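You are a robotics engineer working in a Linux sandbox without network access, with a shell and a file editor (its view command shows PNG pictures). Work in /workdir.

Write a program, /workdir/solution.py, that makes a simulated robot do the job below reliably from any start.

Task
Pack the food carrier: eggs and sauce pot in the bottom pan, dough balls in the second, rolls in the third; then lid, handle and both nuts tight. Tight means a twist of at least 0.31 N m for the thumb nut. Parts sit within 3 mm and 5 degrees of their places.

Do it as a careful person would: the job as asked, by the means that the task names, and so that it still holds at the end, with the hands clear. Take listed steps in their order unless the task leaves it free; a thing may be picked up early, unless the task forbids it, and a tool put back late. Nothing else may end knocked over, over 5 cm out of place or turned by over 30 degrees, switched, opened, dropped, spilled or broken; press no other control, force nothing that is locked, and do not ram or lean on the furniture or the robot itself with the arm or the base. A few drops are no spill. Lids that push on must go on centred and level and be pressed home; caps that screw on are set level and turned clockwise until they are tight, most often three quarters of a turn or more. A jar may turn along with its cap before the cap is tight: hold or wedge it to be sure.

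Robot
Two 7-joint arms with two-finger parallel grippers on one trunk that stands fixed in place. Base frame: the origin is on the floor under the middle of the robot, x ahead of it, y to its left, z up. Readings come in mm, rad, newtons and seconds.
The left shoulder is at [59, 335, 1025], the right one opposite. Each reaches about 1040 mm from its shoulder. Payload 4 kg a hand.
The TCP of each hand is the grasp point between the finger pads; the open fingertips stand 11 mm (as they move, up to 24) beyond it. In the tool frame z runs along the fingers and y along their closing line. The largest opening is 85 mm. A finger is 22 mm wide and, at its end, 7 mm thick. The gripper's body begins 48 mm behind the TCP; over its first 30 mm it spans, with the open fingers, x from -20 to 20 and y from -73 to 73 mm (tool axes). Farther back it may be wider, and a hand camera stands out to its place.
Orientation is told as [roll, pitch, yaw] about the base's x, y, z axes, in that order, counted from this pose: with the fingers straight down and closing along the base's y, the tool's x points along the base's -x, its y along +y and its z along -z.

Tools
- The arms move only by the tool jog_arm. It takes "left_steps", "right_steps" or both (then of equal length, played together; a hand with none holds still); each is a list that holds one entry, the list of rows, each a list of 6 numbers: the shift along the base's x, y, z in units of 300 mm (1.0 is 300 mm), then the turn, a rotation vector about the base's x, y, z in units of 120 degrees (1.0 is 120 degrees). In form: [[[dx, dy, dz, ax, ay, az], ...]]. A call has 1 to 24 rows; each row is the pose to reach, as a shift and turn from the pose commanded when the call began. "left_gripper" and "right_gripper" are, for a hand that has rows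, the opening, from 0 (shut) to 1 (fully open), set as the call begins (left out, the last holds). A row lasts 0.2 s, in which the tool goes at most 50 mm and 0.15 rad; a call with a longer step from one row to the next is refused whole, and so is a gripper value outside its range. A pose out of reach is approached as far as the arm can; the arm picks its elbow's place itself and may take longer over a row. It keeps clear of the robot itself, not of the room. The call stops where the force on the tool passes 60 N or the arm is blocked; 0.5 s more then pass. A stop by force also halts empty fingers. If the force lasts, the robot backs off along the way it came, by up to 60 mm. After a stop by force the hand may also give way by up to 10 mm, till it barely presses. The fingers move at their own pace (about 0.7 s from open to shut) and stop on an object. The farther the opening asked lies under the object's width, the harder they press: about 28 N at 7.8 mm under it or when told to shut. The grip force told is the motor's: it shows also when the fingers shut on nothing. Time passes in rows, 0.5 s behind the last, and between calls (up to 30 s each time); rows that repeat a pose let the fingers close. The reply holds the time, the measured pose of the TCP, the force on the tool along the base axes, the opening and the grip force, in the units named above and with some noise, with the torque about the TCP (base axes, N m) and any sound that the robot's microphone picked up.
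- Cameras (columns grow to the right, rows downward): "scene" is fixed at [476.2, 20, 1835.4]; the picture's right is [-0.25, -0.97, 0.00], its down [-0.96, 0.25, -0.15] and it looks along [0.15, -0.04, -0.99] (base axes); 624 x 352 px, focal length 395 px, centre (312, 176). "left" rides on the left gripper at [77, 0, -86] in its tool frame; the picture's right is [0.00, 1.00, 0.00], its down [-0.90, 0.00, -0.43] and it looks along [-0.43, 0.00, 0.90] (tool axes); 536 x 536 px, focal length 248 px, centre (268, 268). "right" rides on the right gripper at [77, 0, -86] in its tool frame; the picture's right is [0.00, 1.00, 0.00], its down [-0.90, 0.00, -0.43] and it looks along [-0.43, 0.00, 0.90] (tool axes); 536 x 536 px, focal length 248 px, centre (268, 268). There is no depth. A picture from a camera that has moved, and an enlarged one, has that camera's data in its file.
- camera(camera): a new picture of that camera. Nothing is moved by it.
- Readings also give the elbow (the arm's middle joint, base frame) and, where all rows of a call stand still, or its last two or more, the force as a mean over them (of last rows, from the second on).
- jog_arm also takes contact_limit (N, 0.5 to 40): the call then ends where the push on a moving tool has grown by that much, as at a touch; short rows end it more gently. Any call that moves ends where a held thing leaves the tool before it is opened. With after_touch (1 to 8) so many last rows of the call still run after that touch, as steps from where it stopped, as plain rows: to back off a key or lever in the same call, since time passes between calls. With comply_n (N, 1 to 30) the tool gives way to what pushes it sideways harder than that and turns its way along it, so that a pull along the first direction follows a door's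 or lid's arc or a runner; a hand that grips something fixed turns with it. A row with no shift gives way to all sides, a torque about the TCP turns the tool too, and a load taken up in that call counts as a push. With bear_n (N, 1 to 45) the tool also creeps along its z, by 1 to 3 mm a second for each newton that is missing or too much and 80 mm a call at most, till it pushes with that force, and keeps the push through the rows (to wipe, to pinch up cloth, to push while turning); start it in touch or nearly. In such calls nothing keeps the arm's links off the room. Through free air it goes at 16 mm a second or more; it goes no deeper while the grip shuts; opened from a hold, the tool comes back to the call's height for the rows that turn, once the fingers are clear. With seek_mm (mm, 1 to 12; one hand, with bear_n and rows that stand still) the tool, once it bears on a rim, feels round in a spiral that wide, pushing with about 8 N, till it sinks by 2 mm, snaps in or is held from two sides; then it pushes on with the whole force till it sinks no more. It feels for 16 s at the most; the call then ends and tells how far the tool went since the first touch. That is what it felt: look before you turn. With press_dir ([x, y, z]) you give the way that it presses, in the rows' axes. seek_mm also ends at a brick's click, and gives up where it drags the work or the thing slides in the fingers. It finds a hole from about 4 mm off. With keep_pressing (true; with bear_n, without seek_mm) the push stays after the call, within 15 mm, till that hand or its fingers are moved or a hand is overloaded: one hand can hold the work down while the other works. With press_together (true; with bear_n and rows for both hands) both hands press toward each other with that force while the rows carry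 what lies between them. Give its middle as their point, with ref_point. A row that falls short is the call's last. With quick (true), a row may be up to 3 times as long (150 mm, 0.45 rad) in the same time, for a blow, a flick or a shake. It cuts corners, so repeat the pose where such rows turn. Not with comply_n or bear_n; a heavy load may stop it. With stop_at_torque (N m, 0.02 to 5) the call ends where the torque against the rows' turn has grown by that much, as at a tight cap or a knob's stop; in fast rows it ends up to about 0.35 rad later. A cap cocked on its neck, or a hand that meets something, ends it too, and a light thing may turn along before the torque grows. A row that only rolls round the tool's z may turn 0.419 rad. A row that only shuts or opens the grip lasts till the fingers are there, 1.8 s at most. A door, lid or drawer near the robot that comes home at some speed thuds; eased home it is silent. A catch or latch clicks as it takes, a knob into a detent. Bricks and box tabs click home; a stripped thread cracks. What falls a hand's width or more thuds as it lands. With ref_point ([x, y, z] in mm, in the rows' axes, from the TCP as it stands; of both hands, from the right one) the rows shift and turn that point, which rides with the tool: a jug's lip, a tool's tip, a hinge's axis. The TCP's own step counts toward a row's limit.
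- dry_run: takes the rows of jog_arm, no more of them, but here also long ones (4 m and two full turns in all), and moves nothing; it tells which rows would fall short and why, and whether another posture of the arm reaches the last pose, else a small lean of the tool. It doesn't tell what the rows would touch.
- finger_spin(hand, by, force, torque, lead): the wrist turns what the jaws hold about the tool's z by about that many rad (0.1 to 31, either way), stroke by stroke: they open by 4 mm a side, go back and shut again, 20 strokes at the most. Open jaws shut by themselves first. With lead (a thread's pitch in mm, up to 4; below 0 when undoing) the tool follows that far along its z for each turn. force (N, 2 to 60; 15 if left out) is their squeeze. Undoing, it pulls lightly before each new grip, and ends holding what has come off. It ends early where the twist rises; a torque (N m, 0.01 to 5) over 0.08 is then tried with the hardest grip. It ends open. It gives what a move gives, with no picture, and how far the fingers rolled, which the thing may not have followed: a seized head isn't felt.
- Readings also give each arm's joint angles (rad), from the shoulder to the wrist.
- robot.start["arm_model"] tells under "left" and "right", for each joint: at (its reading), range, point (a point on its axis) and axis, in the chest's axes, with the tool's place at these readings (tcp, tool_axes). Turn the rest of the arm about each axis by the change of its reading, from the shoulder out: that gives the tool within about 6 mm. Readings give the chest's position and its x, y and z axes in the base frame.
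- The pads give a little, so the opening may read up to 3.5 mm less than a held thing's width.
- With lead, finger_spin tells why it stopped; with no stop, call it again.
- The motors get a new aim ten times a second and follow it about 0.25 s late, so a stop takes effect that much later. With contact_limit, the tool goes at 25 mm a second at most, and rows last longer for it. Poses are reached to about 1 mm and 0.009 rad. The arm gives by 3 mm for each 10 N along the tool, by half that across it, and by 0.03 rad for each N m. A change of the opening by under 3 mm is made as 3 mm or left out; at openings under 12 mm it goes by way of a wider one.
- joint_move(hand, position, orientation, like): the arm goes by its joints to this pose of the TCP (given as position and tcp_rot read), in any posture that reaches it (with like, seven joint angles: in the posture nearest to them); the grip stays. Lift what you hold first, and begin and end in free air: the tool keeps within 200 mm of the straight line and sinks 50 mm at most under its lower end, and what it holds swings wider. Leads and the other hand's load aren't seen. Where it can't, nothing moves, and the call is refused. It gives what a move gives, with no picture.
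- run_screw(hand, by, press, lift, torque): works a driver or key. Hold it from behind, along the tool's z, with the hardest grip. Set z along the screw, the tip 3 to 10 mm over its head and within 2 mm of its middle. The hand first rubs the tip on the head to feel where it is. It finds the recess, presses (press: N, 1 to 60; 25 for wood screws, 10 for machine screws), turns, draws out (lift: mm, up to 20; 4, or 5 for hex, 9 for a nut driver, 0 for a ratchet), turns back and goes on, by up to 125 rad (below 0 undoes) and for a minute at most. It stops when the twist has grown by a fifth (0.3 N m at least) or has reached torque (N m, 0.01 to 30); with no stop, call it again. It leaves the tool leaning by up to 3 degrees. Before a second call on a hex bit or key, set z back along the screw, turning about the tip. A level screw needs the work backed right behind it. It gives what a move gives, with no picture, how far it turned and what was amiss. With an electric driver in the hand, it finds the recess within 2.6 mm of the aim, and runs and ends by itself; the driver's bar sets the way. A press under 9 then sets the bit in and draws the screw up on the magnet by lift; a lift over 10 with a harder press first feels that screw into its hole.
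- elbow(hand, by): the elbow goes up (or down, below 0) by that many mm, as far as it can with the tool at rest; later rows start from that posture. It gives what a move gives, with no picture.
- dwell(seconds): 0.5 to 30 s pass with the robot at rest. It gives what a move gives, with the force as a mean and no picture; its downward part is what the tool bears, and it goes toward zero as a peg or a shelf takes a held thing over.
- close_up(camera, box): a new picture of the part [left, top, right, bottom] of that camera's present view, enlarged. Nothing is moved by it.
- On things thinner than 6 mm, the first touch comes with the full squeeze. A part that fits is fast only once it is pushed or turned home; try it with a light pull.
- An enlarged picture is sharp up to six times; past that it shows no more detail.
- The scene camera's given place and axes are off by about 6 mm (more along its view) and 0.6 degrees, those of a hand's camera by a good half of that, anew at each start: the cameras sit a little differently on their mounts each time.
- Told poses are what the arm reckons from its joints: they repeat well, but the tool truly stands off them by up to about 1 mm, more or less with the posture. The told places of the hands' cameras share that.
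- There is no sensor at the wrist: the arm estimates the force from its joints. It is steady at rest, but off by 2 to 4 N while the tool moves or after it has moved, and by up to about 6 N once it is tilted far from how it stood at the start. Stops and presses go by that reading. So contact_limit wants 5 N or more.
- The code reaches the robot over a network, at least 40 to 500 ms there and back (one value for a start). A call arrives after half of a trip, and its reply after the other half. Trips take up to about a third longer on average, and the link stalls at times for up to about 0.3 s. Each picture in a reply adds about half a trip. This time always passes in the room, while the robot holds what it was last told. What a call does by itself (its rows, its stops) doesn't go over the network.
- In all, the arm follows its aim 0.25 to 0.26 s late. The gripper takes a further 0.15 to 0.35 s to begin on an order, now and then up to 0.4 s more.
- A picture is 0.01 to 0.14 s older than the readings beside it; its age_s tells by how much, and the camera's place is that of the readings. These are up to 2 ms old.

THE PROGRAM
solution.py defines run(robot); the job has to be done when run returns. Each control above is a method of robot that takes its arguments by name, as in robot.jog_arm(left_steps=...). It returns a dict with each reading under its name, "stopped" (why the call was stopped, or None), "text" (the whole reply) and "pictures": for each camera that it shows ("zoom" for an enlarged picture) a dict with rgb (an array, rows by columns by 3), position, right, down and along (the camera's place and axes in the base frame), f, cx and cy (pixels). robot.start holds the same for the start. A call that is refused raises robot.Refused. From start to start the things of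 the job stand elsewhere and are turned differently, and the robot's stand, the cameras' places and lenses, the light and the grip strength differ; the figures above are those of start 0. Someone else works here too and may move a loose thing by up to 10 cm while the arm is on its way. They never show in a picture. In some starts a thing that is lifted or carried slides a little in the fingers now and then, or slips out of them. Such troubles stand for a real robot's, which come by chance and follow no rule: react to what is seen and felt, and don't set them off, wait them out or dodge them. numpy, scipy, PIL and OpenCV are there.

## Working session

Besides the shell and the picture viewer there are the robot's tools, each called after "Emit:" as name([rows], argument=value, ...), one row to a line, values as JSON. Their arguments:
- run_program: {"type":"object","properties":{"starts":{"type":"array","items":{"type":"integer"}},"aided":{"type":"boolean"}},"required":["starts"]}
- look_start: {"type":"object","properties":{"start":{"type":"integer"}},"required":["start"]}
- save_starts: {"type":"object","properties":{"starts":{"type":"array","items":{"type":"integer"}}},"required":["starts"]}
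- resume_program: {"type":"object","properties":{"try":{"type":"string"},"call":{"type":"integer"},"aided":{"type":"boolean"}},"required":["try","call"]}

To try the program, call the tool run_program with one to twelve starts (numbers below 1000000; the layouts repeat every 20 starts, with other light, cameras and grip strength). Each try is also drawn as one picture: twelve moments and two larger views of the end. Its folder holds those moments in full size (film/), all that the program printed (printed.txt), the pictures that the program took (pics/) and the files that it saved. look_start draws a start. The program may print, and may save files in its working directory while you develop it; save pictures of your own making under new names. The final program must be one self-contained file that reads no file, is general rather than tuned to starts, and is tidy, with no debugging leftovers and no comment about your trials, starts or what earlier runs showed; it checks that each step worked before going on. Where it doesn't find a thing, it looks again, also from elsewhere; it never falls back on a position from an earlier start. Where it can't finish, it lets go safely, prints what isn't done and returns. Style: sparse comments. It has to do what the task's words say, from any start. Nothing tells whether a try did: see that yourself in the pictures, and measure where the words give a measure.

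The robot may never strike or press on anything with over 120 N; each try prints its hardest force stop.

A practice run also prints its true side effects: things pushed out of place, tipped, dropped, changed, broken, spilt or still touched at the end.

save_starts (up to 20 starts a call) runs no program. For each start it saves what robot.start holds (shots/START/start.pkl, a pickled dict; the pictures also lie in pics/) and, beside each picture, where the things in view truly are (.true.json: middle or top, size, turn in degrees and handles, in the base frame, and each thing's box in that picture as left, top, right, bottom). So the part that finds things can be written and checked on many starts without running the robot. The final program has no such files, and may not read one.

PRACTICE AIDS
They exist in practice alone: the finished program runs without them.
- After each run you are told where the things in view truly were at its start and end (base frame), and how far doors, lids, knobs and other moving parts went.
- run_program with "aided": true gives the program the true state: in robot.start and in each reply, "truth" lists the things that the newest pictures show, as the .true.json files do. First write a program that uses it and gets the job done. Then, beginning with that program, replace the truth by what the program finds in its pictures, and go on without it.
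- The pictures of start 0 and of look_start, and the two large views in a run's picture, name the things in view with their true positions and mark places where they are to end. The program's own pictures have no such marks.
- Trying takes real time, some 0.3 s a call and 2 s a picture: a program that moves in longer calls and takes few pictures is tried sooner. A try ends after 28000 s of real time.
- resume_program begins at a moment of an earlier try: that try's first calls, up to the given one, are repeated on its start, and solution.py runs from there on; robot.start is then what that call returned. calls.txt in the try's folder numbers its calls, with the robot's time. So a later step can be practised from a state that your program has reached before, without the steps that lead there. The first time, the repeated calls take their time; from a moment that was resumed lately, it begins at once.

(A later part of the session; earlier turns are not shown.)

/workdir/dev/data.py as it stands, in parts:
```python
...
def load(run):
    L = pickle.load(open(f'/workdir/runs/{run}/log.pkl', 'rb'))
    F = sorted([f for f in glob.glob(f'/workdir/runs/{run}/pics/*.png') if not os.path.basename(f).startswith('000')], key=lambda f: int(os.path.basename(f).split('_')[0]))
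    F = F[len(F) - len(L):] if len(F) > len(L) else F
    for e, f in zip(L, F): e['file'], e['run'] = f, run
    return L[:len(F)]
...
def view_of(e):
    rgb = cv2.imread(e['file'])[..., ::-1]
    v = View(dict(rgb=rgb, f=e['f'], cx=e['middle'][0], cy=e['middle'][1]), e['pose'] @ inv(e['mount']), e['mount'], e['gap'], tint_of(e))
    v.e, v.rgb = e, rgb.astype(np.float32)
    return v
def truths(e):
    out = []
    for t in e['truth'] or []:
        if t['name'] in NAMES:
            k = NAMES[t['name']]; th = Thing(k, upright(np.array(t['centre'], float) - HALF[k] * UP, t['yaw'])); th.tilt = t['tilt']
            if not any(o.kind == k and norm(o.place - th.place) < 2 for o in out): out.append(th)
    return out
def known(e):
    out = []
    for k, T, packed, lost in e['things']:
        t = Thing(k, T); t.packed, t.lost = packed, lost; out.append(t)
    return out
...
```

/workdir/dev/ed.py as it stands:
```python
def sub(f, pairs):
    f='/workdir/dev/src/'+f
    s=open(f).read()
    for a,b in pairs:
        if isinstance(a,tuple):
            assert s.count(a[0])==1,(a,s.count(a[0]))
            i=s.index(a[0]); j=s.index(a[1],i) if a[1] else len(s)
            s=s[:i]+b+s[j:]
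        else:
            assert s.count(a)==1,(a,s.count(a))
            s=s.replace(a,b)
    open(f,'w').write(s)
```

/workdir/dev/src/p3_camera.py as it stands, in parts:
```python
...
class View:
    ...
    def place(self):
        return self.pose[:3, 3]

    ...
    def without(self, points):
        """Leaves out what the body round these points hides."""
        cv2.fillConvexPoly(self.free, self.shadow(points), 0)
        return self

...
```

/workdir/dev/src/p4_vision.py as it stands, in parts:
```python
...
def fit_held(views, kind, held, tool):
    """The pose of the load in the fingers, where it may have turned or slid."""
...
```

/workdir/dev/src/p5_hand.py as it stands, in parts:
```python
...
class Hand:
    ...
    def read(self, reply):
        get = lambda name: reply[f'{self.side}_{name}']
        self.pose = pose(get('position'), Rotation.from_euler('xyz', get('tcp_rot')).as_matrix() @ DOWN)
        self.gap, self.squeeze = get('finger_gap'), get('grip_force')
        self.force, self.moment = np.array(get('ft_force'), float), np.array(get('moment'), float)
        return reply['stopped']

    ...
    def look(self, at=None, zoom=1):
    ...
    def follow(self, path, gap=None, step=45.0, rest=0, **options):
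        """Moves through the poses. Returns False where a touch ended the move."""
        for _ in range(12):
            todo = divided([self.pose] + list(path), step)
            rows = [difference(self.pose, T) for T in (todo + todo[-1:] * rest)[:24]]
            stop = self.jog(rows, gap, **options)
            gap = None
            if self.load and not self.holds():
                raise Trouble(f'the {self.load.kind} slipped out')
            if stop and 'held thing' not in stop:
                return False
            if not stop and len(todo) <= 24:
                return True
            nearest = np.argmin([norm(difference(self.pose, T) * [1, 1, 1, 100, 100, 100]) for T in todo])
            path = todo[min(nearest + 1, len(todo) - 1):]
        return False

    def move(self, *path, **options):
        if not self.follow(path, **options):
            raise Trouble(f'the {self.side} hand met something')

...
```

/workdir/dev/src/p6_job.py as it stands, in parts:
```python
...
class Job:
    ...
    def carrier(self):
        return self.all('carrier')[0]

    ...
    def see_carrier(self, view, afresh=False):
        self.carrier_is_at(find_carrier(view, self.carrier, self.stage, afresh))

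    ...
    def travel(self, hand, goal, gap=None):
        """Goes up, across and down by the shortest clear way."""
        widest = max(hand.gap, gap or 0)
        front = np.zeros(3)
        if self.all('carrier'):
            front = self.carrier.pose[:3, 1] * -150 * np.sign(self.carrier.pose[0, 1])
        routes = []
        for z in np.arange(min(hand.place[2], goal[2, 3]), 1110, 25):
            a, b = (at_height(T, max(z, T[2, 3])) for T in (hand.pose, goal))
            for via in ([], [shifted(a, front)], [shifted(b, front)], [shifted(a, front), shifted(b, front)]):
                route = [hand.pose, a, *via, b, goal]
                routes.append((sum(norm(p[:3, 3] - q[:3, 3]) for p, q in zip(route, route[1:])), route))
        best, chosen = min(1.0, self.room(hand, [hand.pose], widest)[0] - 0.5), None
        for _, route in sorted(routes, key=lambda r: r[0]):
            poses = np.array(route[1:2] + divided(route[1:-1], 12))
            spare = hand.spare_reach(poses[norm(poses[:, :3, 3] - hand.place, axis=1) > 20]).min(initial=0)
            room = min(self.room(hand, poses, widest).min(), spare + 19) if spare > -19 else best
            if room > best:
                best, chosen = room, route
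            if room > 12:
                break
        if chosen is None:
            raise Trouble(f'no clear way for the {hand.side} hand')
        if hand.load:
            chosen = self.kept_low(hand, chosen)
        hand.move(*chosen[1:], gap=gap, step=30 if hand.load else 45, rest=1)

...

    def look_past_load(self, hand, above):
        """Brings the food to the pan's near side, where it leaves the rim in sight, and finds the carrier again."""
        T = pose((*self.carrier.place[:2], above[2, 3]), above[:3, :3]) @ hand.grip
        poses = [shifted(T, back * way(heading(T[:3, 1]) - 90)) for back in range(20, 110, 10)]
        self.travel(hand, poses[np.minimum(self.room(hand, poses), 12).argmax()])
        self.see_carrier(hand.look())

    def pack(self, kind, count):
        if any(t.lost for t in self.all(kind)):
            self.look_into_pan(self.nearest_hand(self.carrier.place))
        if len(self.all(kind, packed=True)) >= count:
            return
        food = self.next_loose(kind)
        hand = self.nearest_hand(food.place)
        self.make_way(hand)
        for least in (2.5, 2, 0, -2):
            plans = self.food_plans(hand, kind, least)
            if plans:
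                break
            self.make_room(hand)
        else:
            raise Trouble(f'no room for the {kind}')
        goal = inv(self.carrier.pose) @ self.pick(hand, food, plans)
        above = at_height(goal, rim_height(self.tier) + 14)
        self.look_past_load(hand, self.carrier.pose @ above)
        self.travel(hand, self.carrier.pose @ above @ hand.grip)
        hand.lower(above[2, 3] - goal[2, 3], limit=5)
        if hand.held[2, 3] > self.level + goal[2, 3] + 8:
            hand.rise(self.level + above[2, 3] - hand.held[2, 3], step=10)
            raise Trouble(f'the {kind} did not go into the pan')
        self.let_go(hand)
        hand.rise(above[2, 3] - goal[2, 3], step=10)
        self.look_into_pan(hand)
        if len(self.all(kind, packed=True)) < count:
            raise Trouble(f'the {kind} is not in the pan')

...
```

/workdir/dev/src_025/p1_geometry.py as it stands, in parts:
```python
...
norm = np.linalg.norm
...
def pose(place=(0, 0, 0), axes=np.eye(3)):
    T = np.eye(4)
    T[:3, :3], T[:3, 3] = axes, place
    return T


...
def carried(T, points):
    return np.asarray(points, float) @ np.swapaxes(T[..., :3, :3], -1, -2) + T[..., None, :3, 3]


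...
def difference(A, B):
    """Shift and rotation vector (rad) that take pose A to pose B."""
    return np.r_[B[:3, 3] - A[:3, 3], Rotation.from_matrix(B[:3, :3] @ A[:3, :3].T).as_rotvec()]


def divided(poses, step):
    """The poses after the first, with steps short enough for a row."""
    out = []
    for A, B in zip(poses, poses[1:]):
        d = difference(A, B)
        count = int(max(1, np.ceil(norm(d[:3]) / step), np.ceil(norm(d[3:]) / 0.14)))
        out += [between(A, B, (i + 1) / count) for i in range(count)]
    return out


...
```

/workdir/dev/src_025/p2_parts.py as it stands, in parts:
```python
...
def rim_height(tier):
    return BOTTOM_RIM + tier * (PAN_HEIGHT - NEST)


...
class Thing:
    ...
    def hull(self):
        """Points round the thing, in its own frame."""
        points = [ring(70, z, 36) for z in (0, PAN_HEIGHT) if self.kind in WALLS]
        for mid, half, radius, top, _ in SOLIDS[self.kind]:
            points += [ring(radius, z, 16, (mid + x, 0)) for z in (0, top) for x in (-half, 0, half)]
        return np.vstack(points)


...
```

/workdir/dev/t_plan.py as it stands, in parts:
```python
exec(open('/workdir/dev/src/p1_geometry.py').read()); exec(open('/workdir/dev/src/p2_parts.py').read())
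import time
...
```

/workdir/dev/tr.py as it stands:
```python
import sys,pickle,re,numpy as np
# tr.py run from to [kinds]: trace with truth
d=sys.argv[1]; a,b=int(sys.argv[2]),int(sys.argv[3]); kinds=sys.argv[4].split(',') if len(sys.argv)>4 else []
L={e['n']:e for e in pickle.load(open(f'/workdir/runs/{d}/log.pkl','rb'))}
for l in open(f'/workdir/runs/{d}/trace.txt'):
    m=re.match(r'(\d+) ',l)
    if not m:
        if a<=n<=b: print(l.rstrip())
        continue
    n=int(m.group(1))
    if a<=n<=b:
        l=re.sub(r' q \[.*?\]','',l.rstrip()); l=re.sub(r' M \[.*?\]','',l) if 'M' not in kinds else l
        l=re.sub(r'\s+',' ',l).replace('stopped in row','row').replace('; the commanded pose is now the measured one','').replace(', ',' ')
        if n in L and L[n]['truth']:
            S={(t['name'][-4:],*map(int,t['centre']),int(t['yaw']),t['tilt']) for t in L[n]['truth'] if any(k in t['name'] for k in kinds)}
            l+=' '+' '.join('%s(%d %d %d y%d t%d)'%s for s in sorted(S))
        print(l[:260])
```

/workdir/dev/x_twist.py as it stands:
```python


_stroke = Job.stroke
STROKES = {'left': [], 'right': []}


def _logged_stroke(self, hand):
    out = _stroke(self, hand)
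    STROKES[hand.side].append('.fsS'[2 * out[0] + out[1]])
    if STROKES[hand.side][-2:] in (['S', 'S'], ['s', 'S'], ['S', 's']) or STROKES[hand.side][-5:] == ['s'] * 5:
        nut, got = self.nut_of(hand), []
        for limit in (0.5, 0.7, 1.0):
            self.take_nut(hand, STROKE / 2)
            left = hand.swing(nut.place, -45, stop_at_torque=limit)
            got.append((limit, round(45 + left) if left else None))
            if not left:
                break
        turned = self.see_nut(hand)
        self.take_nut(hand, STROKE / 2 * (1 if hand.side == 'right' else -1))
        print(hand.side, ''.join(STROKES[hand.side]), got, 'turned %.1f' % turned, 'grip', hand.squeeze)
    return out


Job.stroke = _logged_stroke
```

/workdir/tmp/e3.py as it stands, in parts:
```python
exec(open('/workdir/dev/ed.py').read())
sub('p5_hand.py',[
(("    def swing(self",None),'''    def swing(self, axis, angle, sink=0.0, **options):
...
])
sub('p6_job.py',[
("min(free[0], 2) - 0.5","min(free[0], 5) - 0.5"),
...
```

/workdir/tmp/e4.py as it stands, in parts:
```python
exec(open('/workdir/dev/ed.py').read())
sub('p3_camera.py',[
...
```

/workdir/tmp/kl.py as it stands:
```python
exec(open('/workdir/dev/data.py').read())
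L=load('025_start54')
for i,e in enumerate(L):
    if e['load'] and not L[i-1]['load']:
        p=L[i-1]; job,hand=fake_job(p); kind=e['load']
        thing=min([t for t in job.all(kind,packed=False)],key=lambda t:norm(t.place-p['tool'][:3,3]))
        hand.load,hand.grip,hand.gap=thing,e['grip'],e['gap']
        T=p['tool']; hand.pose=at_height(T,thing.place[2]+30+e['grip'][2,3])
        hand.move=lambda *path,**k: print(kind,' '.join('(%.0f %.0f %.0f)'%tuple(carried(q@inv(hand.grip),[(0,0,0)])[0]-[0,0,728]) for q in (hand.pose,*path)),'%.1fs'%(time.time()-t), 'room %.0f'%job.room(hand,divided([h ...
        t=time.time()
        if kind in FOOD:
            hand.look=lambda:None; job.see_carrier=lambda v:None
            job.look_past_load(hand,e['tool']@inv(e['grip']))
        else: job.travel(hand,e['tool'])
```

```bash
cd /workdir; cat > tmp/e5.py <<'E'
exec(open('/workdir/dev/ed.py').read())
sub('p6_job.py',[
(("    def look_past_load","    def pack("),""),
("""        self.look_past_load(hand, self.carrier.pose @ above)
        self.travel(hand, self.carrier.pose @ above @ hand.grip)
""","""        self.travel(hand, self.carrier.pose @ above @ hand.grip)
        self.see_carrier(hand.look().without(carried(hand.held, food.hull())))
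        self.travel(hand, self.carrier.pose @ above @ hand.grip)
"""),
])
E
python3 tmp/e5.py; python3 - <<'E'
s=open('/workdir/tmp/kl.py').read()
i=s.index("        if kind in FOOD:"); s=s[:i]+"        job.travel(hand,e['tool'])\n"
open('/workdir/tmp/kl.py','w').write(s)
E
python3 tmp/kl.py
```

```text
pot (595 -281 29) (595 -281 54) (696 -91 54) (696 -91 104) (757 24 104) (757 24 78) 0.1s room 13
egg (595 -113 29) (595 -113 70) (634 63 71) (634 63 104) (636 74 104) (786 74 104) (786 74 78) 0.1s room 10
egg (594 -197 29) (594 -197 29) (667 20 77) (817 19 77) (817 19 77) 0.6s room 9
pan (795 239 29) (795 239 254) (789 39 254) (789 39 201) 0.3s room 9
ball (678 -107 29) (678 -107 52) (690 -87 52) (690 -87 129) (757 23 132) (757 23 132) 0.1s room 13
ball (678 -182 29) (678 -182 29) (642 72 132) (792 72 132) (792 72 132) 0.1s room 14
ball (678 -257 29) (678 -257 52) (658 4 52) (658 4 179) (657 16 179) (807 16 179) (807 16 131) 0.7s room 7
pan (631 305 28) (631 305 82) (692 203 82) (692 203 253) (790 40 254) (790 40 201) 0.4s room 8
roll (764 -345 29) (764 -345 29) (618 35 185) (768 35 185) (768 35 185) 0.2s room 14
roll (674 -345 29) (674 -345 29) (673 60 184) (823 59 184) (823 59 184) 0.2s room 13
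lid (805 -176 29) (805 -176 254) (790 40 255) (790 40 190) 0.3s room 7
handle (744 449 29) (744 449 29) (766 269 29) (766 269 254) (789 40 254) (789 40 215) 0.5s room 11
nut (615 140 29) (615 140 29) (702 131 59) (702 131 209) (789 122 239) (789 122 239) 0.1s room 12
nut (615 74 29) (615 74 29) (639 -44 241) (789 -43 241) (789 -43 241) 0.2s room 13
```

```bash
cd /workdir; cat > tmp/e6.py <<'E'
exec(open('/workdir/dev/ed.py').read())
sub('p6_job.py',[
("""        widest = max(hand.gap, gap or 0)
""","""        if apart(hand.pose, goal) < 8:
            return hand.move(goal, gap=gap, rest=1)
        widest = max(hand.gap, gap or 0)
"""),
])
sub('p5_hand.py',[("[norm(difference(self.pose, T) * [1, 1, 1, 100, 100, 100]) for T in todo]","[apart(self.pose, T) for T in todo]")])
sub('p1_geometry.py',[("def divided(",'''def apart(A, B):
    return norm(difference(A, B) * [1, 1, 1, 100, 100, 100])


def divided(''')])
E
python3 tmp/e6.py; dev/build.sh dev; python3 dev/lint.py; cat dev/x_twist.py >> solution.py; python3 -m py_compile solution.py
```

```text
1709 /workdir/solution.py
undefined {}
unused ['_', '__getattr__']
attrs set()
long []
```

Emit:
run_program(starts=[1,33,70,201,202,203], aided=true)

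```text
start 1: the program ran to its end; ended at 1007 s after 616 calls; force stops 0; side effects: none; picture: runs/027_start1/film.png
truly, at the start (base frame, mm): stacking pan middle [629.0, 305.0, 757.0], turned -90.0 degrees; stacking pan middle [799.0, 305.0, 757.0], turned -90.0 degrees; boiled egg middle [594.0, -113.0, 748.0], turned -88.0 degrees; boiled egg middle [594.0, -198.0, 748.0], turned -88.0 degrees; sauce pot middle [594.0, -280.0, 747.0], turned -90.0 degrees; dough ball middle [678.0, -107.0, 745.0], turned -84.0 degrees; dough ball middle [678.0, -182.0, 745.0], turned -84.0 degrees; dough ball middle [678.0, -257.0, 745.0], turned -84.0 degrees; knotted roll middle [674.0, -345.0, 748.0], turned -90.0 degrees; knotted roll middle [764.0, -345.0, 748.0], turned -90.0 degrees; carrier lid middle [804.0, -175.0, 742.0], turned -90.0 degrees; carrier handle middle [744.0, 450.0, 763.0], turned 0.0 degrees; thumb nut middle [614.0, 140.0, 736.0], turned -90.0 degrees; thumb nut middle [614.0, 75.0, 736.0], turned -90.0 degrees; carrier parts board middle [714.0, 40.0, 725.0], turned -90.0 degrees; bottom pan middle [789.0, 40.0, 839.0], turned -90.0 degrees
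truly, at the end (base frame, mm): stacking pan middle [793.0, 39.0, 871.0], turned -90.0 degrees; stacking pan middle [793.0, 37.0, 818.0], turned -90.0 degrees; carrier lid middle [794.0, 38.0, 908.0], turned -75.0 degrees; carrier handle middle [794.0, 39.0, 937.0], turned -90.0 degrees; thumb nut middle [793.0, 121.0, 937.0], turned -89.0 degrees; thumb nut middle [793.0, -45.0, 937.0], turned -111.0 degrees; carrier parts board middle [715.0, 40.0, 725.0], turned -90.0 degrees; bottom pan middle [793.0, 38.0, 839.0], turned -90.0 degrees
left .......f...........fSS [(0.5, 44), (0.7, 44), (1.0, None)] turned -3.2 grip 26.2
right ..f.ff....f.ff....ffSS [(0.5, 12), (0.7, None)] turned -0.8 grip 25.7
The carrier is packed.
calls 616 time 1007.1 cpu 43

start 33: the program ran to its end; ended at 421 s after 272 calls; force stops 0; side effects: none; picture: runs/027_start33/film.png
truly, at the start (base frame, mm): stacking pan middle [629.0, 305.0, 757.0], turned -90.0 degrees; stacking pan middle [799.0, 305.0, 757.0], turned -90.0 degrees; boiled egg middle [594.0, -113.0, 748.0], turned -88.0 degrees; boiled egg middle [594.0, -198.0, 748.0], turned -88.0 degrees; sauce pot middle [594.0, -280.0, 747.0], turned -90.0 degrees; dough ball middle [678.0, -107.0, 745.0], turned -84.0 degrees; dough ball middle [678.0, -182.0, 745.0], turned -84.0 degrees; dough ball middle [678.0, -257.0, 745.0], turned -84.0 degrees; knotted roll middle [674.0, -345.0, 748.0], turned -90.0 degrees; knotted roll middle [764.0, -345.0, 748.0], turned -90.0 degrees; carrier lid middle [804.0, -175.0, 742.0], turned -90.0 degrees; carrier handle middle [744.0, 450.0, 763.0], turned 0.0 degrees; thumb nut middle [614.0, 140.0, 736.0], turned -90.0 degrees; thumb nut middle [614.0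, 75.0, 736.0], turned -90.0 degrees; carrier parts board middle [714.0, 40.0, 725.0], turned -90.0 degrees; bottom pan middle [789.0, 40.0, 839.0], turned -90.0 degrees
truly, at the end (base frame, mm): stacking pan middle [789.0, 39.0, 871.0], turned -90.0 degrees; stacking pan middle [789.0, 39.0, 818.0], turned -89.0 degrees; knotted roll middle [674.0, -345.0, 748.0], turned -90.0 degrees; knotted roll middle [781.0, 34.0, 866.0], turned -85.0 degrees; carrier lid middle [804.0, -175.0, 742.0], turned -90.0 degrees; carrier handle middle [744.0, 450.0, 763.0], turned 0.0 degrees; thumb nut middle [614.0, 140.0, 736.0], turned -90.0 degrees; thumb nut middle [614.0, 75.0, 736.0], turned -90.0 degrees; carrier parts board middle [714.0, 40.0, 725.0], turned -90.0 degrees; bottom pan middle [789.0, 40.0, 839.0], turned -90.0 degrees
rolls: no room for the roll [call 250]; trying again
rolls: no room for the roll [call 256]; trying again
rolls: no room for the roll [call 262]; trying again
Stopped: no room for the roll [call 268]
Not done: rolls, lid, handle, nuts
calls 272 time 420.6 cpu 35

start 70: the program ran to its end; ended at 1258 s after 684 calls; force stops 0; side effects: none; picture: runs/027_start70/film.png
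truly, at the start (base frame, mm): stacking pan middle [629.0, 305.0, 757.0], turned -90.0 degrees; stacking pan middle [799.0, 305.0, 757.0], turned -90.0 degrees; boiled egg middle [594.0, -113.0, 748.0], turned -88.0 degrees; boiled egg middle [594.0, -198.0, 748.0], turned -88.0 degrees; sauce pot middle [594.0, -280.0, 747.0], turned -90.0 degrees; dough ball middle [678.0, -107.0, 745.0], turned -84.0 degrees; dough ball middle [678.0, -182.0, 745.0], turned -84.0 degrees; dough ball middle [678.0, -257.0, 745.0], turned -84.0 degrees; knotted roll middle [674.0, -345.0, 748.0], turned -90.0 degrees; knotted roll middle [764.0, -345.0, 748.0], turned -90.0 degrees; carrier lid middle [804.0, -175.0, 742.0], turned -90.0 degrees; carrier handle middle [744.0, 450.0, 763.0], turned 0.0 degrees; thumb nut middle [614.0, 140.0, 736.0], turned -90.0 degrees; thumb nut middle [614.0, 75.0, 736.0], turned -90.0 degrees; carrier parts board middle [714.0, 40.0, 725.0], turned -90.0 degrees; bottom pan middle [789.0, 40.0, 839.0], turned -90.0 degrees
truly, at the end (base frame, mm): stacking pan middle [797.0, 37.0, 871.0], turned -93.0 degrees; stacking pan middle [796.0, 36.0, 818.0], turned -93.0 degrees; carrier lid middle [798.0, 37.0, 908.0], turned -76.0 degrees; carrier handle middle [796.0, 37.0, 937.0], turned -93.0 degrees; thumb nut middle [801.0, 120.0, 937.0], turned -103.0 degrees; thumb nut middle [793.0, -46.0, 937.0], turned -129.0 degrees; carrier parts board middle [715.0, 40.0, 725.0], turned -90.0 degrees; bottom pan middle [797.0, 37.0, 839.0], turned -93.0 degrees
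second pan: the pan slipped out [call 78]; trying again
dough balls: the ball slipped out [call 159]; trying again
left ..................ffSS [(0.5, 26), (0.7, 27), (1.0, None)] turned -1.8 grip 43.1
right ..................ffSS [(0.5, 1), (0.7, 11), (1.0, None)] turned -1.0 grip 42.8
The carrier is packed.
calls 684 time 1258.3 cpu 48

start 201: the program ran to its end; ended at 945 s after 624 calls; force stops 0; side effects: none; picture: runs/027_start201/film.png
truly, at the start (base frame, mm): stacking pan middle [629.0, 305.0, 757.0], turned -90.0 degrees; stacking pan middle [799.0, 305.0, 757.0], turned -90.0 degrees; boiled egg middle [594.0, -113.0, 748.0], turned -88.0 degrees; boiled egg middle [594.0, -198.0, 748.0], turned -88.0 degrees; sauce pot middle [594.0, -280.0, 747.0], turned -90.0 degrees; dough ball middle [678.0, -107.0, 745.0], turned -84.0 degrees; dough ball middle [678.0, -182.0, 745.0], turned -84.0 degrees; dough ball middle [678.0, -257.0, 745.0], turned -84.0 degrees; knotted roll middle [674.0, -345.0, 748.0], turned -90.0 degrees; knotted roll middle [764.0, -345.0, 748.0], turned -90.0 degrees; carrier lid middle [804.0, -175.0, 742.0], turned -90.0 degrees; carrier handle middle [744.0, 450.0, 763.0], turned 0.0 degrees; thumb nut middle [614.0, 140.0, 736.0], turned -90.0 degrees; thumb nut middle [614.0, 75.0, 736.0], turned -90.0 degrees; carrier parts board middle [714.0, 40.0, 725.0], turned -90.0 degrees; bottom pan middle [789.0, 40.0, 839.0], turned -90.0 degrees
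truly, at the end (base frame, mm): stacking pan middle [793.0, 38.0, 872.0], turned -90.0 degrees; stacking pan middle [794.0, 38.0, 818.0], turned -90.0 degrees; carrier lid middle [795.0, 38.0, 909.0], turned -74.0 degrees; carrier handle middle [793.0, 38.0, 939.0], turned -90.0 degrees; thumb nut middle [793.0, 122.0, 938.0], turned 176.0 degrees; thumb nut middle [792.0, -44.0, 938.0], turned -75.0 degrees; carrier parts board middle [715.0, 40.0, 725.0], turned -90.0 degrees; bottom pan middle [793.0, 39.0, 839.0], turned -90.0 degrees
left .........f..f.sS [(0.5, 24), (0.7, 26), (1.0, None)] turned -1.4 grip 26.9
right .............fSS [(0.5, None)] turned -0.6 grip 26.6
The carrier is packed.
calls 624 time 944.9 cpu 46

start 202: the program ran to its end; ended at 1397 s after 672 calls; force stops 0; side effects: none; picture: runs/027_start202/film.png
truly, at the start (base frame, mm): stacking pan middle [629.0, 305.0, 757.0], turned -90.0 degrees; stacking pan middle [799.0, 305.0, 757.0], turned -90.0 degrees; boiled egg middle [594.0, -113.0, 748.0], turned -88.0 degrees; boiled egg middle [594.0, -198.0, 748.0], turned -88.0 degrees; sauce pot middle [594.0, -280.0, 747.0], turned -90.0 degrees; dough ball middle [678.0, -107.0, 745.0], turned -84.0 degrees; dough ball middle [678.0, -182.0, 745.0], turned -84.0 degrees; dough ball middle [678.0, -257.0, 745.0], turned -84.0 degrees; knotted roll middle [674.0, -345.0, 748.0], turned -90.0 degrees; knotted roll middle [764.0, -345.0, 748.0], turned -90.0 degrees; carrier lid middle [804.0, -175.0, 742.0], turned -90.0 degrees; carrier handle middle [744.0, 450.0, 763.0], turned 0.0 degrees; thumb nut middle [614.0, 140.0, 736.0], turned -90.0 degrees; thumb nut middle [614.0, 75.0, 736.0], turned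 -90.0 degrees; carrier parts board middle [714.0, 40.0, 725.0], turned -90.0 degrees
truly, at the end (base frame, mm): stacking pan middle [792.0, 37.0, 871.0], turned -91.0 degrees; stacking pan middle [792.0, 38.0, 818.0], turned -91.0 degrees; carrier lid middle [793.0, 38.0, 908.0], turned -79.0 degrees; carrier handle middle [792.0, 38.0, 937.0], turned -91.0 degrees; thumb nut middle [793.0, 121.0, 937.0], turned -91.0 degrees; thumb nut middle [790.0, -45.0, 937.0], turned -113.0 degrees; carrier parts board middle [715.0, 40.0, 725.0], turned -90.0 degrees; bottom pan middle [791.0, 38.0, 839.0], turned -91.0 degrees
left ...f.f..fff......fffSS [(0.5, None)] turned -0.4 grip 27.8
right .......f..........ffSS [(0.5, 12), (0.7, 29), (1.0, None)] turned -2.0 grip 27.6
The carrier is packed.
calls 672 time 1396.5 cpu 48

start 203: the program ran to its end; ended at 1054 s after 647 calls; force stops 0; side effects: none; picture: runs/027_start203/film.png
truly, at the start (base frame, mm): stacking pan middle [629.0, 305.0, 757.0], turned -90.0 degrees; stacking pan middle [799.0, 305.0, 757.0], turned -90.0 degrees; boiled egg middle [594.0, -113.0, 748.0], turned -88.0 degrees; boiled egg middle [594.0, -198.0, 748.0], turned -88.0 degrees; sauce pot middle [594.0, -280.0, 747.0], turned -90.0 degrees; dough ball middle [678.0, -107.0, 745.0], turned -84.0 degrees; dough ball middle [678.0, -182.0, 745.0], turned -84.0 degrees; dough ball middle [678.0, -257.0, 745.0], turned -84.0 degrees; knotted roll middle [674.0, -345.0, 748.0], turned -90.0 degrees; knotted roll middle [764.0, -345.0, 748.0], turned -90.0 degrees; carrier lid middle [804.0, -175.0, 742.0], turned -90.0 degrees; carrier handle middle [744.0, 450.0, 763.0], turned 0.0 degrees; thumb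 nut middle [614.0, 140.0, 736.0], turned -90.0 degrees; thumb nut middle [614.0, 75.0, 736.0], turned -90.0 degrees; carrier parts board middle [714.0, 40.0, 725.0], turned -90.0 degrees; bottom pan middle [789.0, 40.0, 839.0], turned -90.0 degrees
truly, at the end (base frame, mm): stacking pan middle [795.0, 37.0, 871.0], turned -90.0 degrees; stacking pan middle [794.0, 37.0, 818.0], turned -90.0 degrees; carrier lid middle [795.0, 38.0, 908.0], turned -74.0 degrees; carrier handle middle [795.0, 39.0, 937.0], turned -90.0 degrees; thumb nut middle [794.0, 121.0, 937.0], turned -86.0 degrees; thumb nut middle [794.0, -45.0, 937.0], turned -110.0 degrees; carrier parts board middle [715.0, 40.0, 725.0], turned -90.0 degrees; bottom pan middle [794.0, 38.0, 839.0], turned -90.0 degrees
rolls: the roll slipped out [call 222]; trying again
left .................fffSS [(0.5, None)] turned -0.6 grip 25.6
right ..f.f..ff...f..f..ffSS [(0.5, 12), (0.7, None)] turned -1.4 grip 25.6
The carrier is packed.
calls 647 time 1053.7 cpu 45
```

```bash
cd /workdir; cat > tmp/st.py <<'E'
import pickle,sys
for run in sys.argv[1:]:
    L=pickle.load(open(f'/workdir/runs/{run}/log.pkl','rb')); last=None; print(run)
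    for e in L:
        S=sorted({(t['name'][-3:],*map(int,t['centre']),int(t['yaw']),t['tilt']) for t in e['truth'] or [] if any(k in t['name'] for k in ('pan','lid','handle')) and abs(t['centre'][1]-40)<20 and t['centre'][0]>770},key=lambda s:s[3])
        if S!=last and ('sink' in e['tag'] or 'check' in e['tag'] or 'measure' in e['tag'] or 'reach' in e['tag']): print('  ',e['n'],e['tag'][-28:],' '.join('%s(%d %d %d y%d t%d)'%s for s in S)); last=S
E
python3 tmp/st.py 027_start201 025_start27 027_start203
```

```text
027_start201
   8 measure_carrier pan(789 40 839 y-90 t0)
   94 n/thread_on/sink_to/see_load pan(790 40 818 y-90 t0) pan(789 40 839 y-90 t0)
   161 stack_pan/measure_carrier pan(790 39 818 y-90 t0) pan(789 40 839 y-90 t0)
   185 n/thread_on/sink_to/see_load pan(790 39 818 y-90 t0) pan(789 40 839 y-90 t0) pan(789 39 872 y-90 t1)
   258 put_lid/sink_to/see_load pan(790 39 818 y-90 t0) pan(789 40 839 y-90 t0) pan(789 39 872 y-90 t1) lid(791 40 909 y-74 t1)
   262 put_lid/check_seat pan(790 39 818 y-90 t0) pan(789 40 839 y-90 t0) pan(789 39 872 y-90 t1) lid(790 40 909 y-74 t1)
   290 e/thread_on/sink_to/see_load pan(790 39 818 y-90 t0) pan(789 40 839 y-90 t0) pan(789 39 872 y-90 t1) lid(791 40 909 y-74 t1) dle(790 40 939 y-90 t1)
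   313 e/thread_on/sink_to/see_load pan(790 39 818 y-90 t0) pan(789 40 839 y-90 t0) pan(789 39 872 y-90 t1) lid(790 40 909 y-74 t1) dle(789 40 939 y-90 t1)
   331 e/thread_on/sink_to/see_load pan(790 39 818 y-90 t0) pan(789 40 839 y-90 t0) pan(789 39 872 y-90 t1) lid(791 40 909 y-74 t1) dle(789 40 943 y-91 t1)
   354 e/thread_on/sink_to/see_load pan(790 39 818 y-90 t0) pan(789 40 839 y-90 t0) pan(789 39 872 y-90 t1) lid(791 40 909 y-74 t1) dle(788 40 939 y-90 t1)
   359 put_handle/check_seat pan(790 39 818 y-90 t0) pan(789 40 839 y-90 t0) pan(789 39 872 y-90 t1) lid(791 40 909 y-74 t1) dle(788 39 939 y-90 t1)
025_start27
   8 measure_carrier pan(789 40 839 y-90 t0)
   91 n/thread_on/sink_to/see_load pan(789 39 819 y-90 t1) pan(789 40 839 y-90 t0)
   96 stack_pan/check_seat pan(789 39 818 y-90 t0) pan(789 40 839 y-90 t0)
   181 n/thread_on/sink_to/see_load pan(789 39 818 y-90 t0) pan(789 40 839 y-90 t0) pan(790 40 873 y-90 t1)
   186 stack_pan/check_seat pan(789 39 818 y-90 t0) pan(789 40 839 y-90 t0) pan(790 39 872 y-90 t1)
   258 put_lid/sink_to/see_load pan(789 39 818 y-90 t0) pan(789 40 839 y-90 t0) pan(790 39 872 y-90 t1) lid(790 40 909 y-75 t1)
   297 e/thread_on/sink_to/see_load pan(789 39 818 y-90 t0) pan(789 40 839 y-90 t0) pan(790 40 872 y-90 t1) lid(790 40 909 y-75 t1) dle(789 39 939 y-90 t0)
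   302 put_handle/check_seat pan(789 39 818 y-90 t0) pan(789 40 839 y-90 t0) pan(790 40 872 y-90 t1) lid(790 40 909 y-75 t1) dle(788 39 939 y-90 t1)
   370 ighten/reach_for_nut/see_nut pan(789 39 818 y-90 t0) pan(789 40 839 y-90 t0) pan(790 39 872 y-90 t1) lid(790 40 909 y-75 t1) dle(788 39 939 y-90 t1)
027_start203
   8 measure_carrier pan(789 40 839 y-90 t0)
   88 n/thread_on/sink_to/see_load pan(789 39 818 y-90 t0) pan(789 40 839 y-90 t0)
   177 n/thread_on/sink_to/see_load pan(789 39 818 y-90 t0) pan(789 40 839 y-90 t0) pan(790 39 871 y-90 t0)
   182 stack_pan/check_seat pan(789 39 818 y-90 t0) pan(789 40 839 y-90 t0) pan(789 39 871 y-90 t0)
   271 put_lid/sink_to/see_load pan(789 39 818 y-90 t0) pan(789 40 839 y-90 t0) pan(790 39 871 y-90 t0) lid(790 40 908 y-74 t0)
   305 e/thread_on/sink_to/see_load pan(789 39 818 y-90 t0) pan(789 40 839 y-90 t0) pan(790 39 871 y-90 t0) lid(790 40 908 y-74 t0) dle(789 40 938 y-90 t0)
   310 put_handle/check_seat pan(789 39 818 y-90 t0) pan(789 40 839 y-90 t0) pan(789 39 871 y-90 t0) lid(790 40 908 y-74 t0) dle(789 40 938 y-90 t0)
   341 start_nut/measure_carrier pan(789 39 818 y-90 t0) pan(789 40 839 y-90 t0) pan(790 39 871 y-90 t0) lid(790 40 908 y-74 t0) dle(789 40 938 y-90 t0)
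   372 ighten/reach_for_nut/see_nut pan(789 39 818 y-90 t0) pan(789 40 839 y-90 t0) pan(789 39 871 y-90 t0) lid(790 40 908 y-74 t0) dle(789 40 938 y-90 t0)
   379 ighten/reach_for_nut/see_nut pan(789 39 818 y-90 t0) pan(789 40 839 y-90 t0) pan(790 39 871 y-90 t0) lid(790 40 908 y-74 t0) dle(789 40 938 y-90 t0)
```

```bash
cd /workdir; python3 dev/tr.py 027_start33 205 252 roll | cut -c1-200; python3 dev/tr.py 027_start202 205 250 roll | grep -v pinch | cut -c1-200 | grep -A12 make_room
```

```text
205 333.4 jog l stack_pan/thread_on/line_up/settle 5 p [762.1 100.6 981.9] [ -0.6 25.7 -162.1] F [1.8 -0.6 -2.7] gap 4.8 22.0
206 335.1 jog l stack_pan/thread_on/line_up/settle 5 p [761.8 99.7 981.7] [ -0.9 25.7 -161.7] F [0.0 0.2 -2.3] gap 4.8 22.2
207 None close_up left stack_pan/thread_on/line_up/see_load/look roll(674 -345 748 y-90 t0) roll(764 -345 748 y-90 t0)
208 None camera left stack_pan/thread_on/line_up/see_load/look roll(674 -345 748 y-90 t0) roll(764 -345 748 y-90 t0)
209 None close_up left stack_pan/thread_on/line_up/see_load/look roll(674 -345 748 y-90 t0) roll(764 -345 748 y-90 t0)
210 None camera left stack_pan/thread_on/line_up/see_load/look roll(674 -345 748 y-90 t0) roll(764 -345 748 y-90 t0)
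211 338.2 jog l stack_pan/thread_on/line_up/settle 6 p [761.9 100.0 982.7] [ -0.4 25.6 -161.5] F [1.0 0.0 -1.5] gap 4.8 22.2
212 339.9 jog l stack_pan/thread_on/line_up/settle 5 p [761.4 99.6 982.9] [ -0.4 25.9 -161.9] F [1.4 0.2 -1.6] gap 4.8 22.4
213 341.5 jog l stack_pan/thread_on/line_up/settle 5 p [761.4 100.3 982.5] [ -0.9 25.8 -161.6] F [1.9 0.2 -3.0] gap 4.8 22.5
214 343.1 jog l stack_pan/thread_on/line_up/settle 5 p [761.8 99.6 983.1] [ -0.6 25.6 -162. ] F [1.5 -0.2 -1.5] gap 4.8 21.6
215 None close_up left stack_pan/thread_on/line_up/see_load/look roll(674 -345 748 y-90 t0) roll(764 -345 748 y-90 t0)
216 None camera left stack_pan/thread_on/line_up/see_load/look roll(674 -345 748 y-90 t0) roll(764 -345 748 y-90 t0)
217 346.4 jog l stack_pan/thread_on/lower 10 p [762.1 99.9 963.2] [ -0.6 25.6 -162. ] F [1.7 0.2 -3.0] gap 4.8 21.8
218 None close_up left stack_pan/thread_on/see_load/look roll(674 -345 748 y-90 t0) roll(764 -345 748 y-90 t0)
219 None camera left stack_pan/thread_on/see_load/look roll(674 -345 748 y-90 t0) roll(764 -345 748 y-90 t0)
220 350.3 jog l stack_pan/thread_on/sink_to/lower 11 p [762.2 100.3 902.8] [ -0.5 25.8 -161.9] F [-0.1 -0.3 3.7] gap 4.8 21.8
221 None close_up left stack_pan/thread_on/sink_to/see_load/look roll(674 -345 748 y-90 t0) roll(764 -345 748 y-90 t0)
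222 None camera left stack_pan/thread_on/sink_to/see_load/look roll(674 -345 748 y-90 t0) roll(764 -345 748 y-90 t0)
223 353.1 jog l stack_pan/leave_seated/let_go/set_gap 1 p [762.2 100.3 902.8] [ -0.5 25.8 -162. ] F [0.8 -0.7 0.1] gap 24.1 0.1
224 354.5 jog l stack_pan/leave_seated/rise 4 p [761.8 99.7 933.7] [ -0.5 25.8 -162. ] F [1.2 0.3 -1.2] gap 24.1 0.1
225 357.2 jog l stack_pan/check_seat/view_from_above/travel 10 p [731.1 61.7 958.1] [ -0.1 25.2 157.9] F [1.6 -0.3 0.0] gap 24.1 0.1
226 None camera left stack_pan/check_seat/look roll(674 -345 748 y-90 t0) roll(764 -345 748 y-90 t0)
227 360.1 jog l pack/make_way/travel 10 p [539.7 268.3 1010.1] [ 0. 25.8 179.8] F [0.4 -0.5 -0.1] gap 24.1 0.0
228 363.9 jog r pack/pick/travel 10 p [761.2 -347.8 826.2] [ 0.1 22. 179.8] F [0.3 -1.2 0.6] gap 85.2 0.0
229 None camera right pack/pick/look roll(674 -345 748 y-90 t0) roll(764 -345 748 y-90 t0)
230 365.7 jog r pack/pick/travel 4 p [760.3 -346.1 789.8] [ 0.2 22.1 178.7] F [0.3 -0.7 -0.1] gap 85.2 0.0
231 None camera right pack/pick/look roll(674 -345 748 y-90 t0) roll(764 -345 748 y-90 t0)
232 366.7 jog r pack/pick 1 p [760.7 -346.1 790.3] [ -0.2 21.7 178.1] F [-0.9 -0.6 0.0] gap 85.2 0.0
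233 368.7 jog r pack/pick/lower 7 p [760.8 -346.0 755.8] [ -0.1 21.7 178.1] F [1.7 -0.4 -0.3] gap 85.2 0.0
234 370.5 jog r pack/pick/take/pinch/set_gap 1 p [761.7 -346.1 758.4] [ -0.3 22. 178.1] F [1.4 -0.3 1.8] gap 60.8 1.7
235 371.2 jog r pack/pick/take/pinch 3 p [761.2 -345.8 756.8] [ 0. 21.7 178.1] F [-0.2 -0.3 1.0] gap 61.2 0.5 STOP row 2 (right hand): the held thing left the tool; the commanded pose is now the
236 373.0 jog r pack/pick/take/pinch 3 p [761.0 -345.8 757.8] [ 0. 21.8 178.1] F [0.1 -0.7 2.0] gap 60.1 5.5
237 374.7 jog r pack/pick/take/pinch 3 p [760.8 -345.8 757.5] [ -0.1 21.8 178.1] F [1.5 0.0 0.3] gap 63.2 2.0
238 375.3 jog r pack/pick/take/pinch 3 p [760.9 -345.8 757.5] [ -0.1 21.8 178.1] F [1.4 -0.1 0.3] gap 61.6 2.2 STOP row 1 (right hand): the held thing left the tool; the commanded pose is now the
239 376.5 jog r pack/pick/take/pinch 3 p [760.9 -345.8 757.4] [ -0.1 21.8 178.2] F [1.5 -0.1 0.4] gap 61.6 2.5
240 377.8 jog r pack/pick/take/pinch 3 p [760.9 -345.8 757.4] [ -0.1 21.8 178.2] F [1.7 -0.2 0.4] gap 61.6 2.1
241 379.0 jog r pack/pick/rise 3 p [760.1 -345.7 787.4] [ -0.1 21.8 178.2] F [0.1 -1.0 0.3] gap 61.6 2.2
242 384.7 jog r pack/travel 24 p [764.5 33.4 942.3] [ -0.2 21.9 -173.3] F [0.2 0.3 -2.1] gap 61.6 2.4
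243 None camera right pack/look roll(674 -345 748 y-90 t0) roll(773 35 933 y-81 t0)
244 386.0 jog r pack/travel 2 p [764.7 35.7 942.0] [ -0.1 22. -173.3] F [0.4 -0.4 -1.8] gap 61.6 1.6
245 389.1 jog r pack/lower 12 p [764.5 36.2 884.0] [ 0.2 22.3 -173.1] F [0.5 -0.6 -1.3] gap 61.6 1.7
246 390.4 jog r pack/let_go/set_gap 1 p [764.6 36.2 884.5] [ 0.2 22.3 -173.2] F [0.7 -0.6 -0.5] gap 72.0 0.0
247 392.2 jog r pack/rise 6 p [764.5 35.7 942.4] [ 0.2 22.2 -173.1] F [1.3 -0.3 -0.8] gap 72.0 0.0
248 394.0 jog r pack/look_into_pan/view_from_above/travel 6 p [734.2 11.0 963.7] [ 0.1 25.3 -152.9] F [1.4 -0.2 -0.4] gap 72.0 0.1
249 None camera right pack/look_into_pan/look roll(674 -345 748 y-90 t0) roll(781 34 866 y-85 t0)
250 None close_up right pack/look_into_pan/look roll(674 -345 748 y-90 t0) roll(781 34 866 y-85 t0)
TROUBLE no room for the roll
251 397.2 jog l free_hands/set_gap 1 p [539.6 268.4 1010.2] [ 0. 25.8 179.8] F [1.5 0.4 0.7] gap 24.1 0.0
252 398.0 jog r free_hands/set_gap 1 p [734.3 11.1 963.9] [ 0.1 25.3 -152.9] F [1.5 -0.2 -0.6] gap 72.0 0.1
234 476.0 jog r pack/make_room/travel 7 p [821.8 35.5 930.3] [ 0. 35.1 177.5] F [-1.3 1.2 -1.5] gap 0.0 21.5
235 479.2 jog r pack/make_room/lower 11 p [822.2 35.3 874.8] [ 0.1 35.1 177.5] F [-0.9 1.8 0.0] gap 0.0 21.8
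236 481.4 jog r pack/make_room 6 p [804.8 35.7 876.6] [ 0. 35.1 177.5] F [-0.8 1.4 -0.5] gap 0.0 21.5
237 483.8 jog r pack/make_room/rise 6 p [804.8 35.2 930.8] [ 0. 35.1 177.5] F [-1.2 0.9 -1.6] gap 0.0 21.9
238 485.6 jog r pack/make_room/set_gap 1 p [804.9 35.1 929.9] [ 0.1 35.1 177.5] F [-1.3 0.8 -1.6] gap 60.7 0.0
239 488.0 jog r pack/make_room/look_into_pan/view_from_above/travel 7 p [735.3 11.9 964.1] [ -0.3 25.3 -152.9] F [-1.4 1.2 0.1] gap 60.7 0.0
240 None camera right pack/make_room/look_into_pan/look roll(674 -345 748 y-90 t0) roll(766 35 866 y-84 t0)
241 None close_up right pack/make_room/look_into_pan/look roll(674 -345 748 y-90 t0) roll(766 35 866 y-84 t0)
242 493.5 jog r pack/pick/travel 12 p [668.6 -346.5 827.7] [ 0.1 30. 177.3] F [-1.5 1.3 -0.6] gap 85.1 0.0
243 None camera right pack/pick/look roll(674 -345 748 y-90 t0) roll(766 35 866 y-84 t0)
244 496.1 jog r pack/pick/travel 4 p [669.0 -345.5 790.4] [ 0.1 30.1 178.9] F [-1.6 0.4 -0.9] gap 85.1 0.1
245 None camera right pack/pick/look roll(674 -345 748 y-90 t0) roll(766 35 866 y-84 t0)
246 498.2 jog r pack/pick 1 p [668.9 -345.5 790.4] [ 0.1 30.1 178.9] F [-1.5 0.5 -1.0] gap 85.1 0.0
247 500.6 jog r pack/pick/lower 7 p [668.6 -346.0 754.9] [ 0.1 30.1 178.8] F [-1.7 0.3 -1.2] gap 85.1 0.1
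```

```bash
cd /workdir; cat > tmp/so.py <<'E'
exec(open('/workdir/dev/data.py').read())
for run in sys.argv[1:]:
    L=load(run); out=[]
    for i,e in enumerate(L):
        if e['tag'].endswith('sink_to/see_load') and not e['zoom']:
            kind=e['load']; K=known(e); c=[t for t in K if t.kind=='carrier'][0]
            V=[view_of(f) for f in L[i-(kind!='lid'):i+1]]
            seen=fit_held(V,kind,e['tool']@inv(e['grip']),e['tool'])
            seat={'pan':rim_height(1+sum(t.packed for t in K if t.kind=='pan'))-PAN_HEIGHT,'lid':LID_SEAT,'handle':HANDLE_SEAT}[kind]
            off=difference(c.pose@pose(seat*UP),seen)
            tr=min([t for t in truths(e) if t.kind==kind],key=lambda t:norm(t.place-seen[:3,3]))
            out.append('%s L%.1f z%.1f t%.1f/%.1f true %.1f t%d'%(kind[0],c.place[2]-728,off[2],*np.degrees(off[3:5]),tr.place[2]-728-seat,tr.tilt))
    print(run[9:],' | '.join(out))
E
python3 tmp/so.py 027_start1 027_start70 027_start201 027_start202 027_start203 027_start33 & python3 tmp/so.py 025_start27 025_start6 025_start48 025_start54 025_start1; wait
cat > tmp/rl.py <<'E'
import pickle,sys,numpy as np
for run in sys.argv[1:]:
    L=pickle.load(open(f'/workdir/runs/{run}/log.pkl','rb')); last=None; out=[]
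    for e in L:
        if 'look_into' in e['tag'] and e['zoom']:
            S=sorted({(*map(int,t['centre'][:2]),int(t['yaw']),t['tilt']) for t in e['truth'] or [] if 'roll' in t['name'] and t['centre'][2]>830})
            if S: out.append(('P ' if 'make_room' in e['tag'] else '')+' '.join('(%d %d y%d t%d)'%(s[0]-789,s[1]-39,*s[2:]) for s in S))
    print(run,' -> '.join(out))
E
python3 tmp/rl.py 027_start1 027_start70 027_start201 027_start202 027_start203 027_start33
```

```text
27 p L-1.0 z0.1 t-0.3/-0.0 true 1.3 t1 | p L-1.1 z1.9 t-0.4/-0.6 true 2.1 t1 | l L-1.2 z2.1 t0.3/-1.1 true 1.1 t1 | h L-1.2 z1.3 t0.3/-0.5 true 1.9 t0
6 p L-0.6 z95.6 t-0.5/0.5 true 95.3 t1 | p L-0.6 z0.8 t-0.5/-0.2 true 0.3 t0 | p L-0.3 z0.1 t-0.2/-0.4 true 0.1 t0 | l L-0.8 z0.5 t0.3/-0.1 true 0.1 t0 | h L-0.7 z-0.7 t0.7/0.6 true 0.9 t1
48 p L-0.4 z2.5 t-1.4/-1.0 true 2.3 t2 | p L-0.4 z0.2 t-0.1/-0.3 true 0.3 t0 | p L-0.3 z-0.2 t-0.7/-0.6 true 1.1 t0 | l L-1.2 z0.5 t-0.0/0.2 true 0.1 t0 | h L-0.4 z-1.4 t-1.5/0.4 true 0.9 t0
54 p L-1.0 z0.5 t-0.6/-0.4 true 0.3 t0 | p L-1.4 z0.2 t-0.4/-0.2 true 0.1 t0 | l L-0.5 z0.6 t0.0/-0.5 true 0.1 t0 | h L-1.4 z0.5 t-0.4/0.9 true 0.9 t1
1 p L-0.7 z0.5 t-0.1/-0.4 true 0.3 t0 | p L-0.6 z-0.0 t-0.2/-0.3 true 0.1 t0 | l L-1.5 z3.9 t1.3/-2.0 true 3.1 t2 | l L-1.5 z2.4 t0.5/-1.1 true 1.1 t1 | h L-0.8 z2.4 t0.5/-0.8 true 2.9 t1
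1 p L-0.5 z0.2 t-0.3/-0.3 true 0.3 t0 | p L-0.5 z0.5 t-0.2/-0.4 true 0.1 t0 | l L-1.3 z0.7 t-0.2/-0.2 true 0.1 t0 | h L-0.7 z-0.5 t0.3/-0.0 true 0.9 t0
70 p L-2.3 z1.0 t-0.3/-0.3 true 0.3 t0 | p L-2.0 z0.4 t-0.2/-0.2 true 0.1 t0 | l L0.3 z0.4 t0.5/-0.3 true 0.1 t0 | h L-2.0 z-0.0 t0.0/-0.3 true 0.9 t1
201 p L-2.7 z1.0 t-0.4/-0.3 true 0.3 t0 | p L-2.2 z1.6 t-0.9/-0.5 true 1.1 t1 | l L-0.6 z1.5 t-0.3/0.1 true 1.1 t1 | h L-2.5 z2.6 t1.4/0.1 true 1.9 t1 | h L-2.5 z4.0 t1.7/-0.0 true 1.9 t1 | h L-2.5 z5.0 t0.4/0.6 true 5.9 t1 | h L-2.5 z2.2 t1.3/-0.3 true 1.9 t1
202 p L-1.1 z0.8 t-0.2/-0.4 true 0.3 t0 | p L-1.2 z0.6 t-0.0/-0.3 true 0.1 t0 | l L-0.1 z0.8 t0.4/-0.7 true 0.1 t0 | h L-1.4 z0.7 t-0.2/-0.2 true 0.9 t0
203 p L-1.6 z0.4 t-0.1/0.1 true 0.3 t0 | p L-1.3 z0.2 t-0.3/-0.2 true 0.1 t0 | l L-0.9 z0.1 t0.3/-0.8 true 0.1 t0 | h L-1.7 z0.1 t0.2/-0.2 true 0.9 t0
33 p L-0.5 z0.3 t-0.2/-0.3 true 0.3 t0 | p L-0.9 z0.7 t-0.2/-0.4 true 0.1 t0
027_start1 (-23 1 y-83 t0) -> P (-29 -2 y-81 t0) -> (-29 -2 y-81 t0) (33 18 y-61 t0)
027_start70 (-17 -4 y-85 t0) -> P (-24 -4 y-84 t0) -> (-24 -4 y-84 t0) (35 9 y-71 t0)
027_start201 (-20 -4 y-86 t1) -> P (-31 -2 y-87 t1) -> (-31 -2 y-87 t1) (33 1 y-82 t1)
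027_start202 (-21 -4 y-84 t0) -> P (-23 -4 y-84 t0) -> (-23 -4 y-84 t0) (36 8 y-71 t0)
027_start203 (-16 -2 y-82 t0) -> P (-28 -5 y-85 t0) -> (-28 -5 y-85 t0) (29 18 y-64 t0)
027_start33 (-8 -5 y-85 t0)
```

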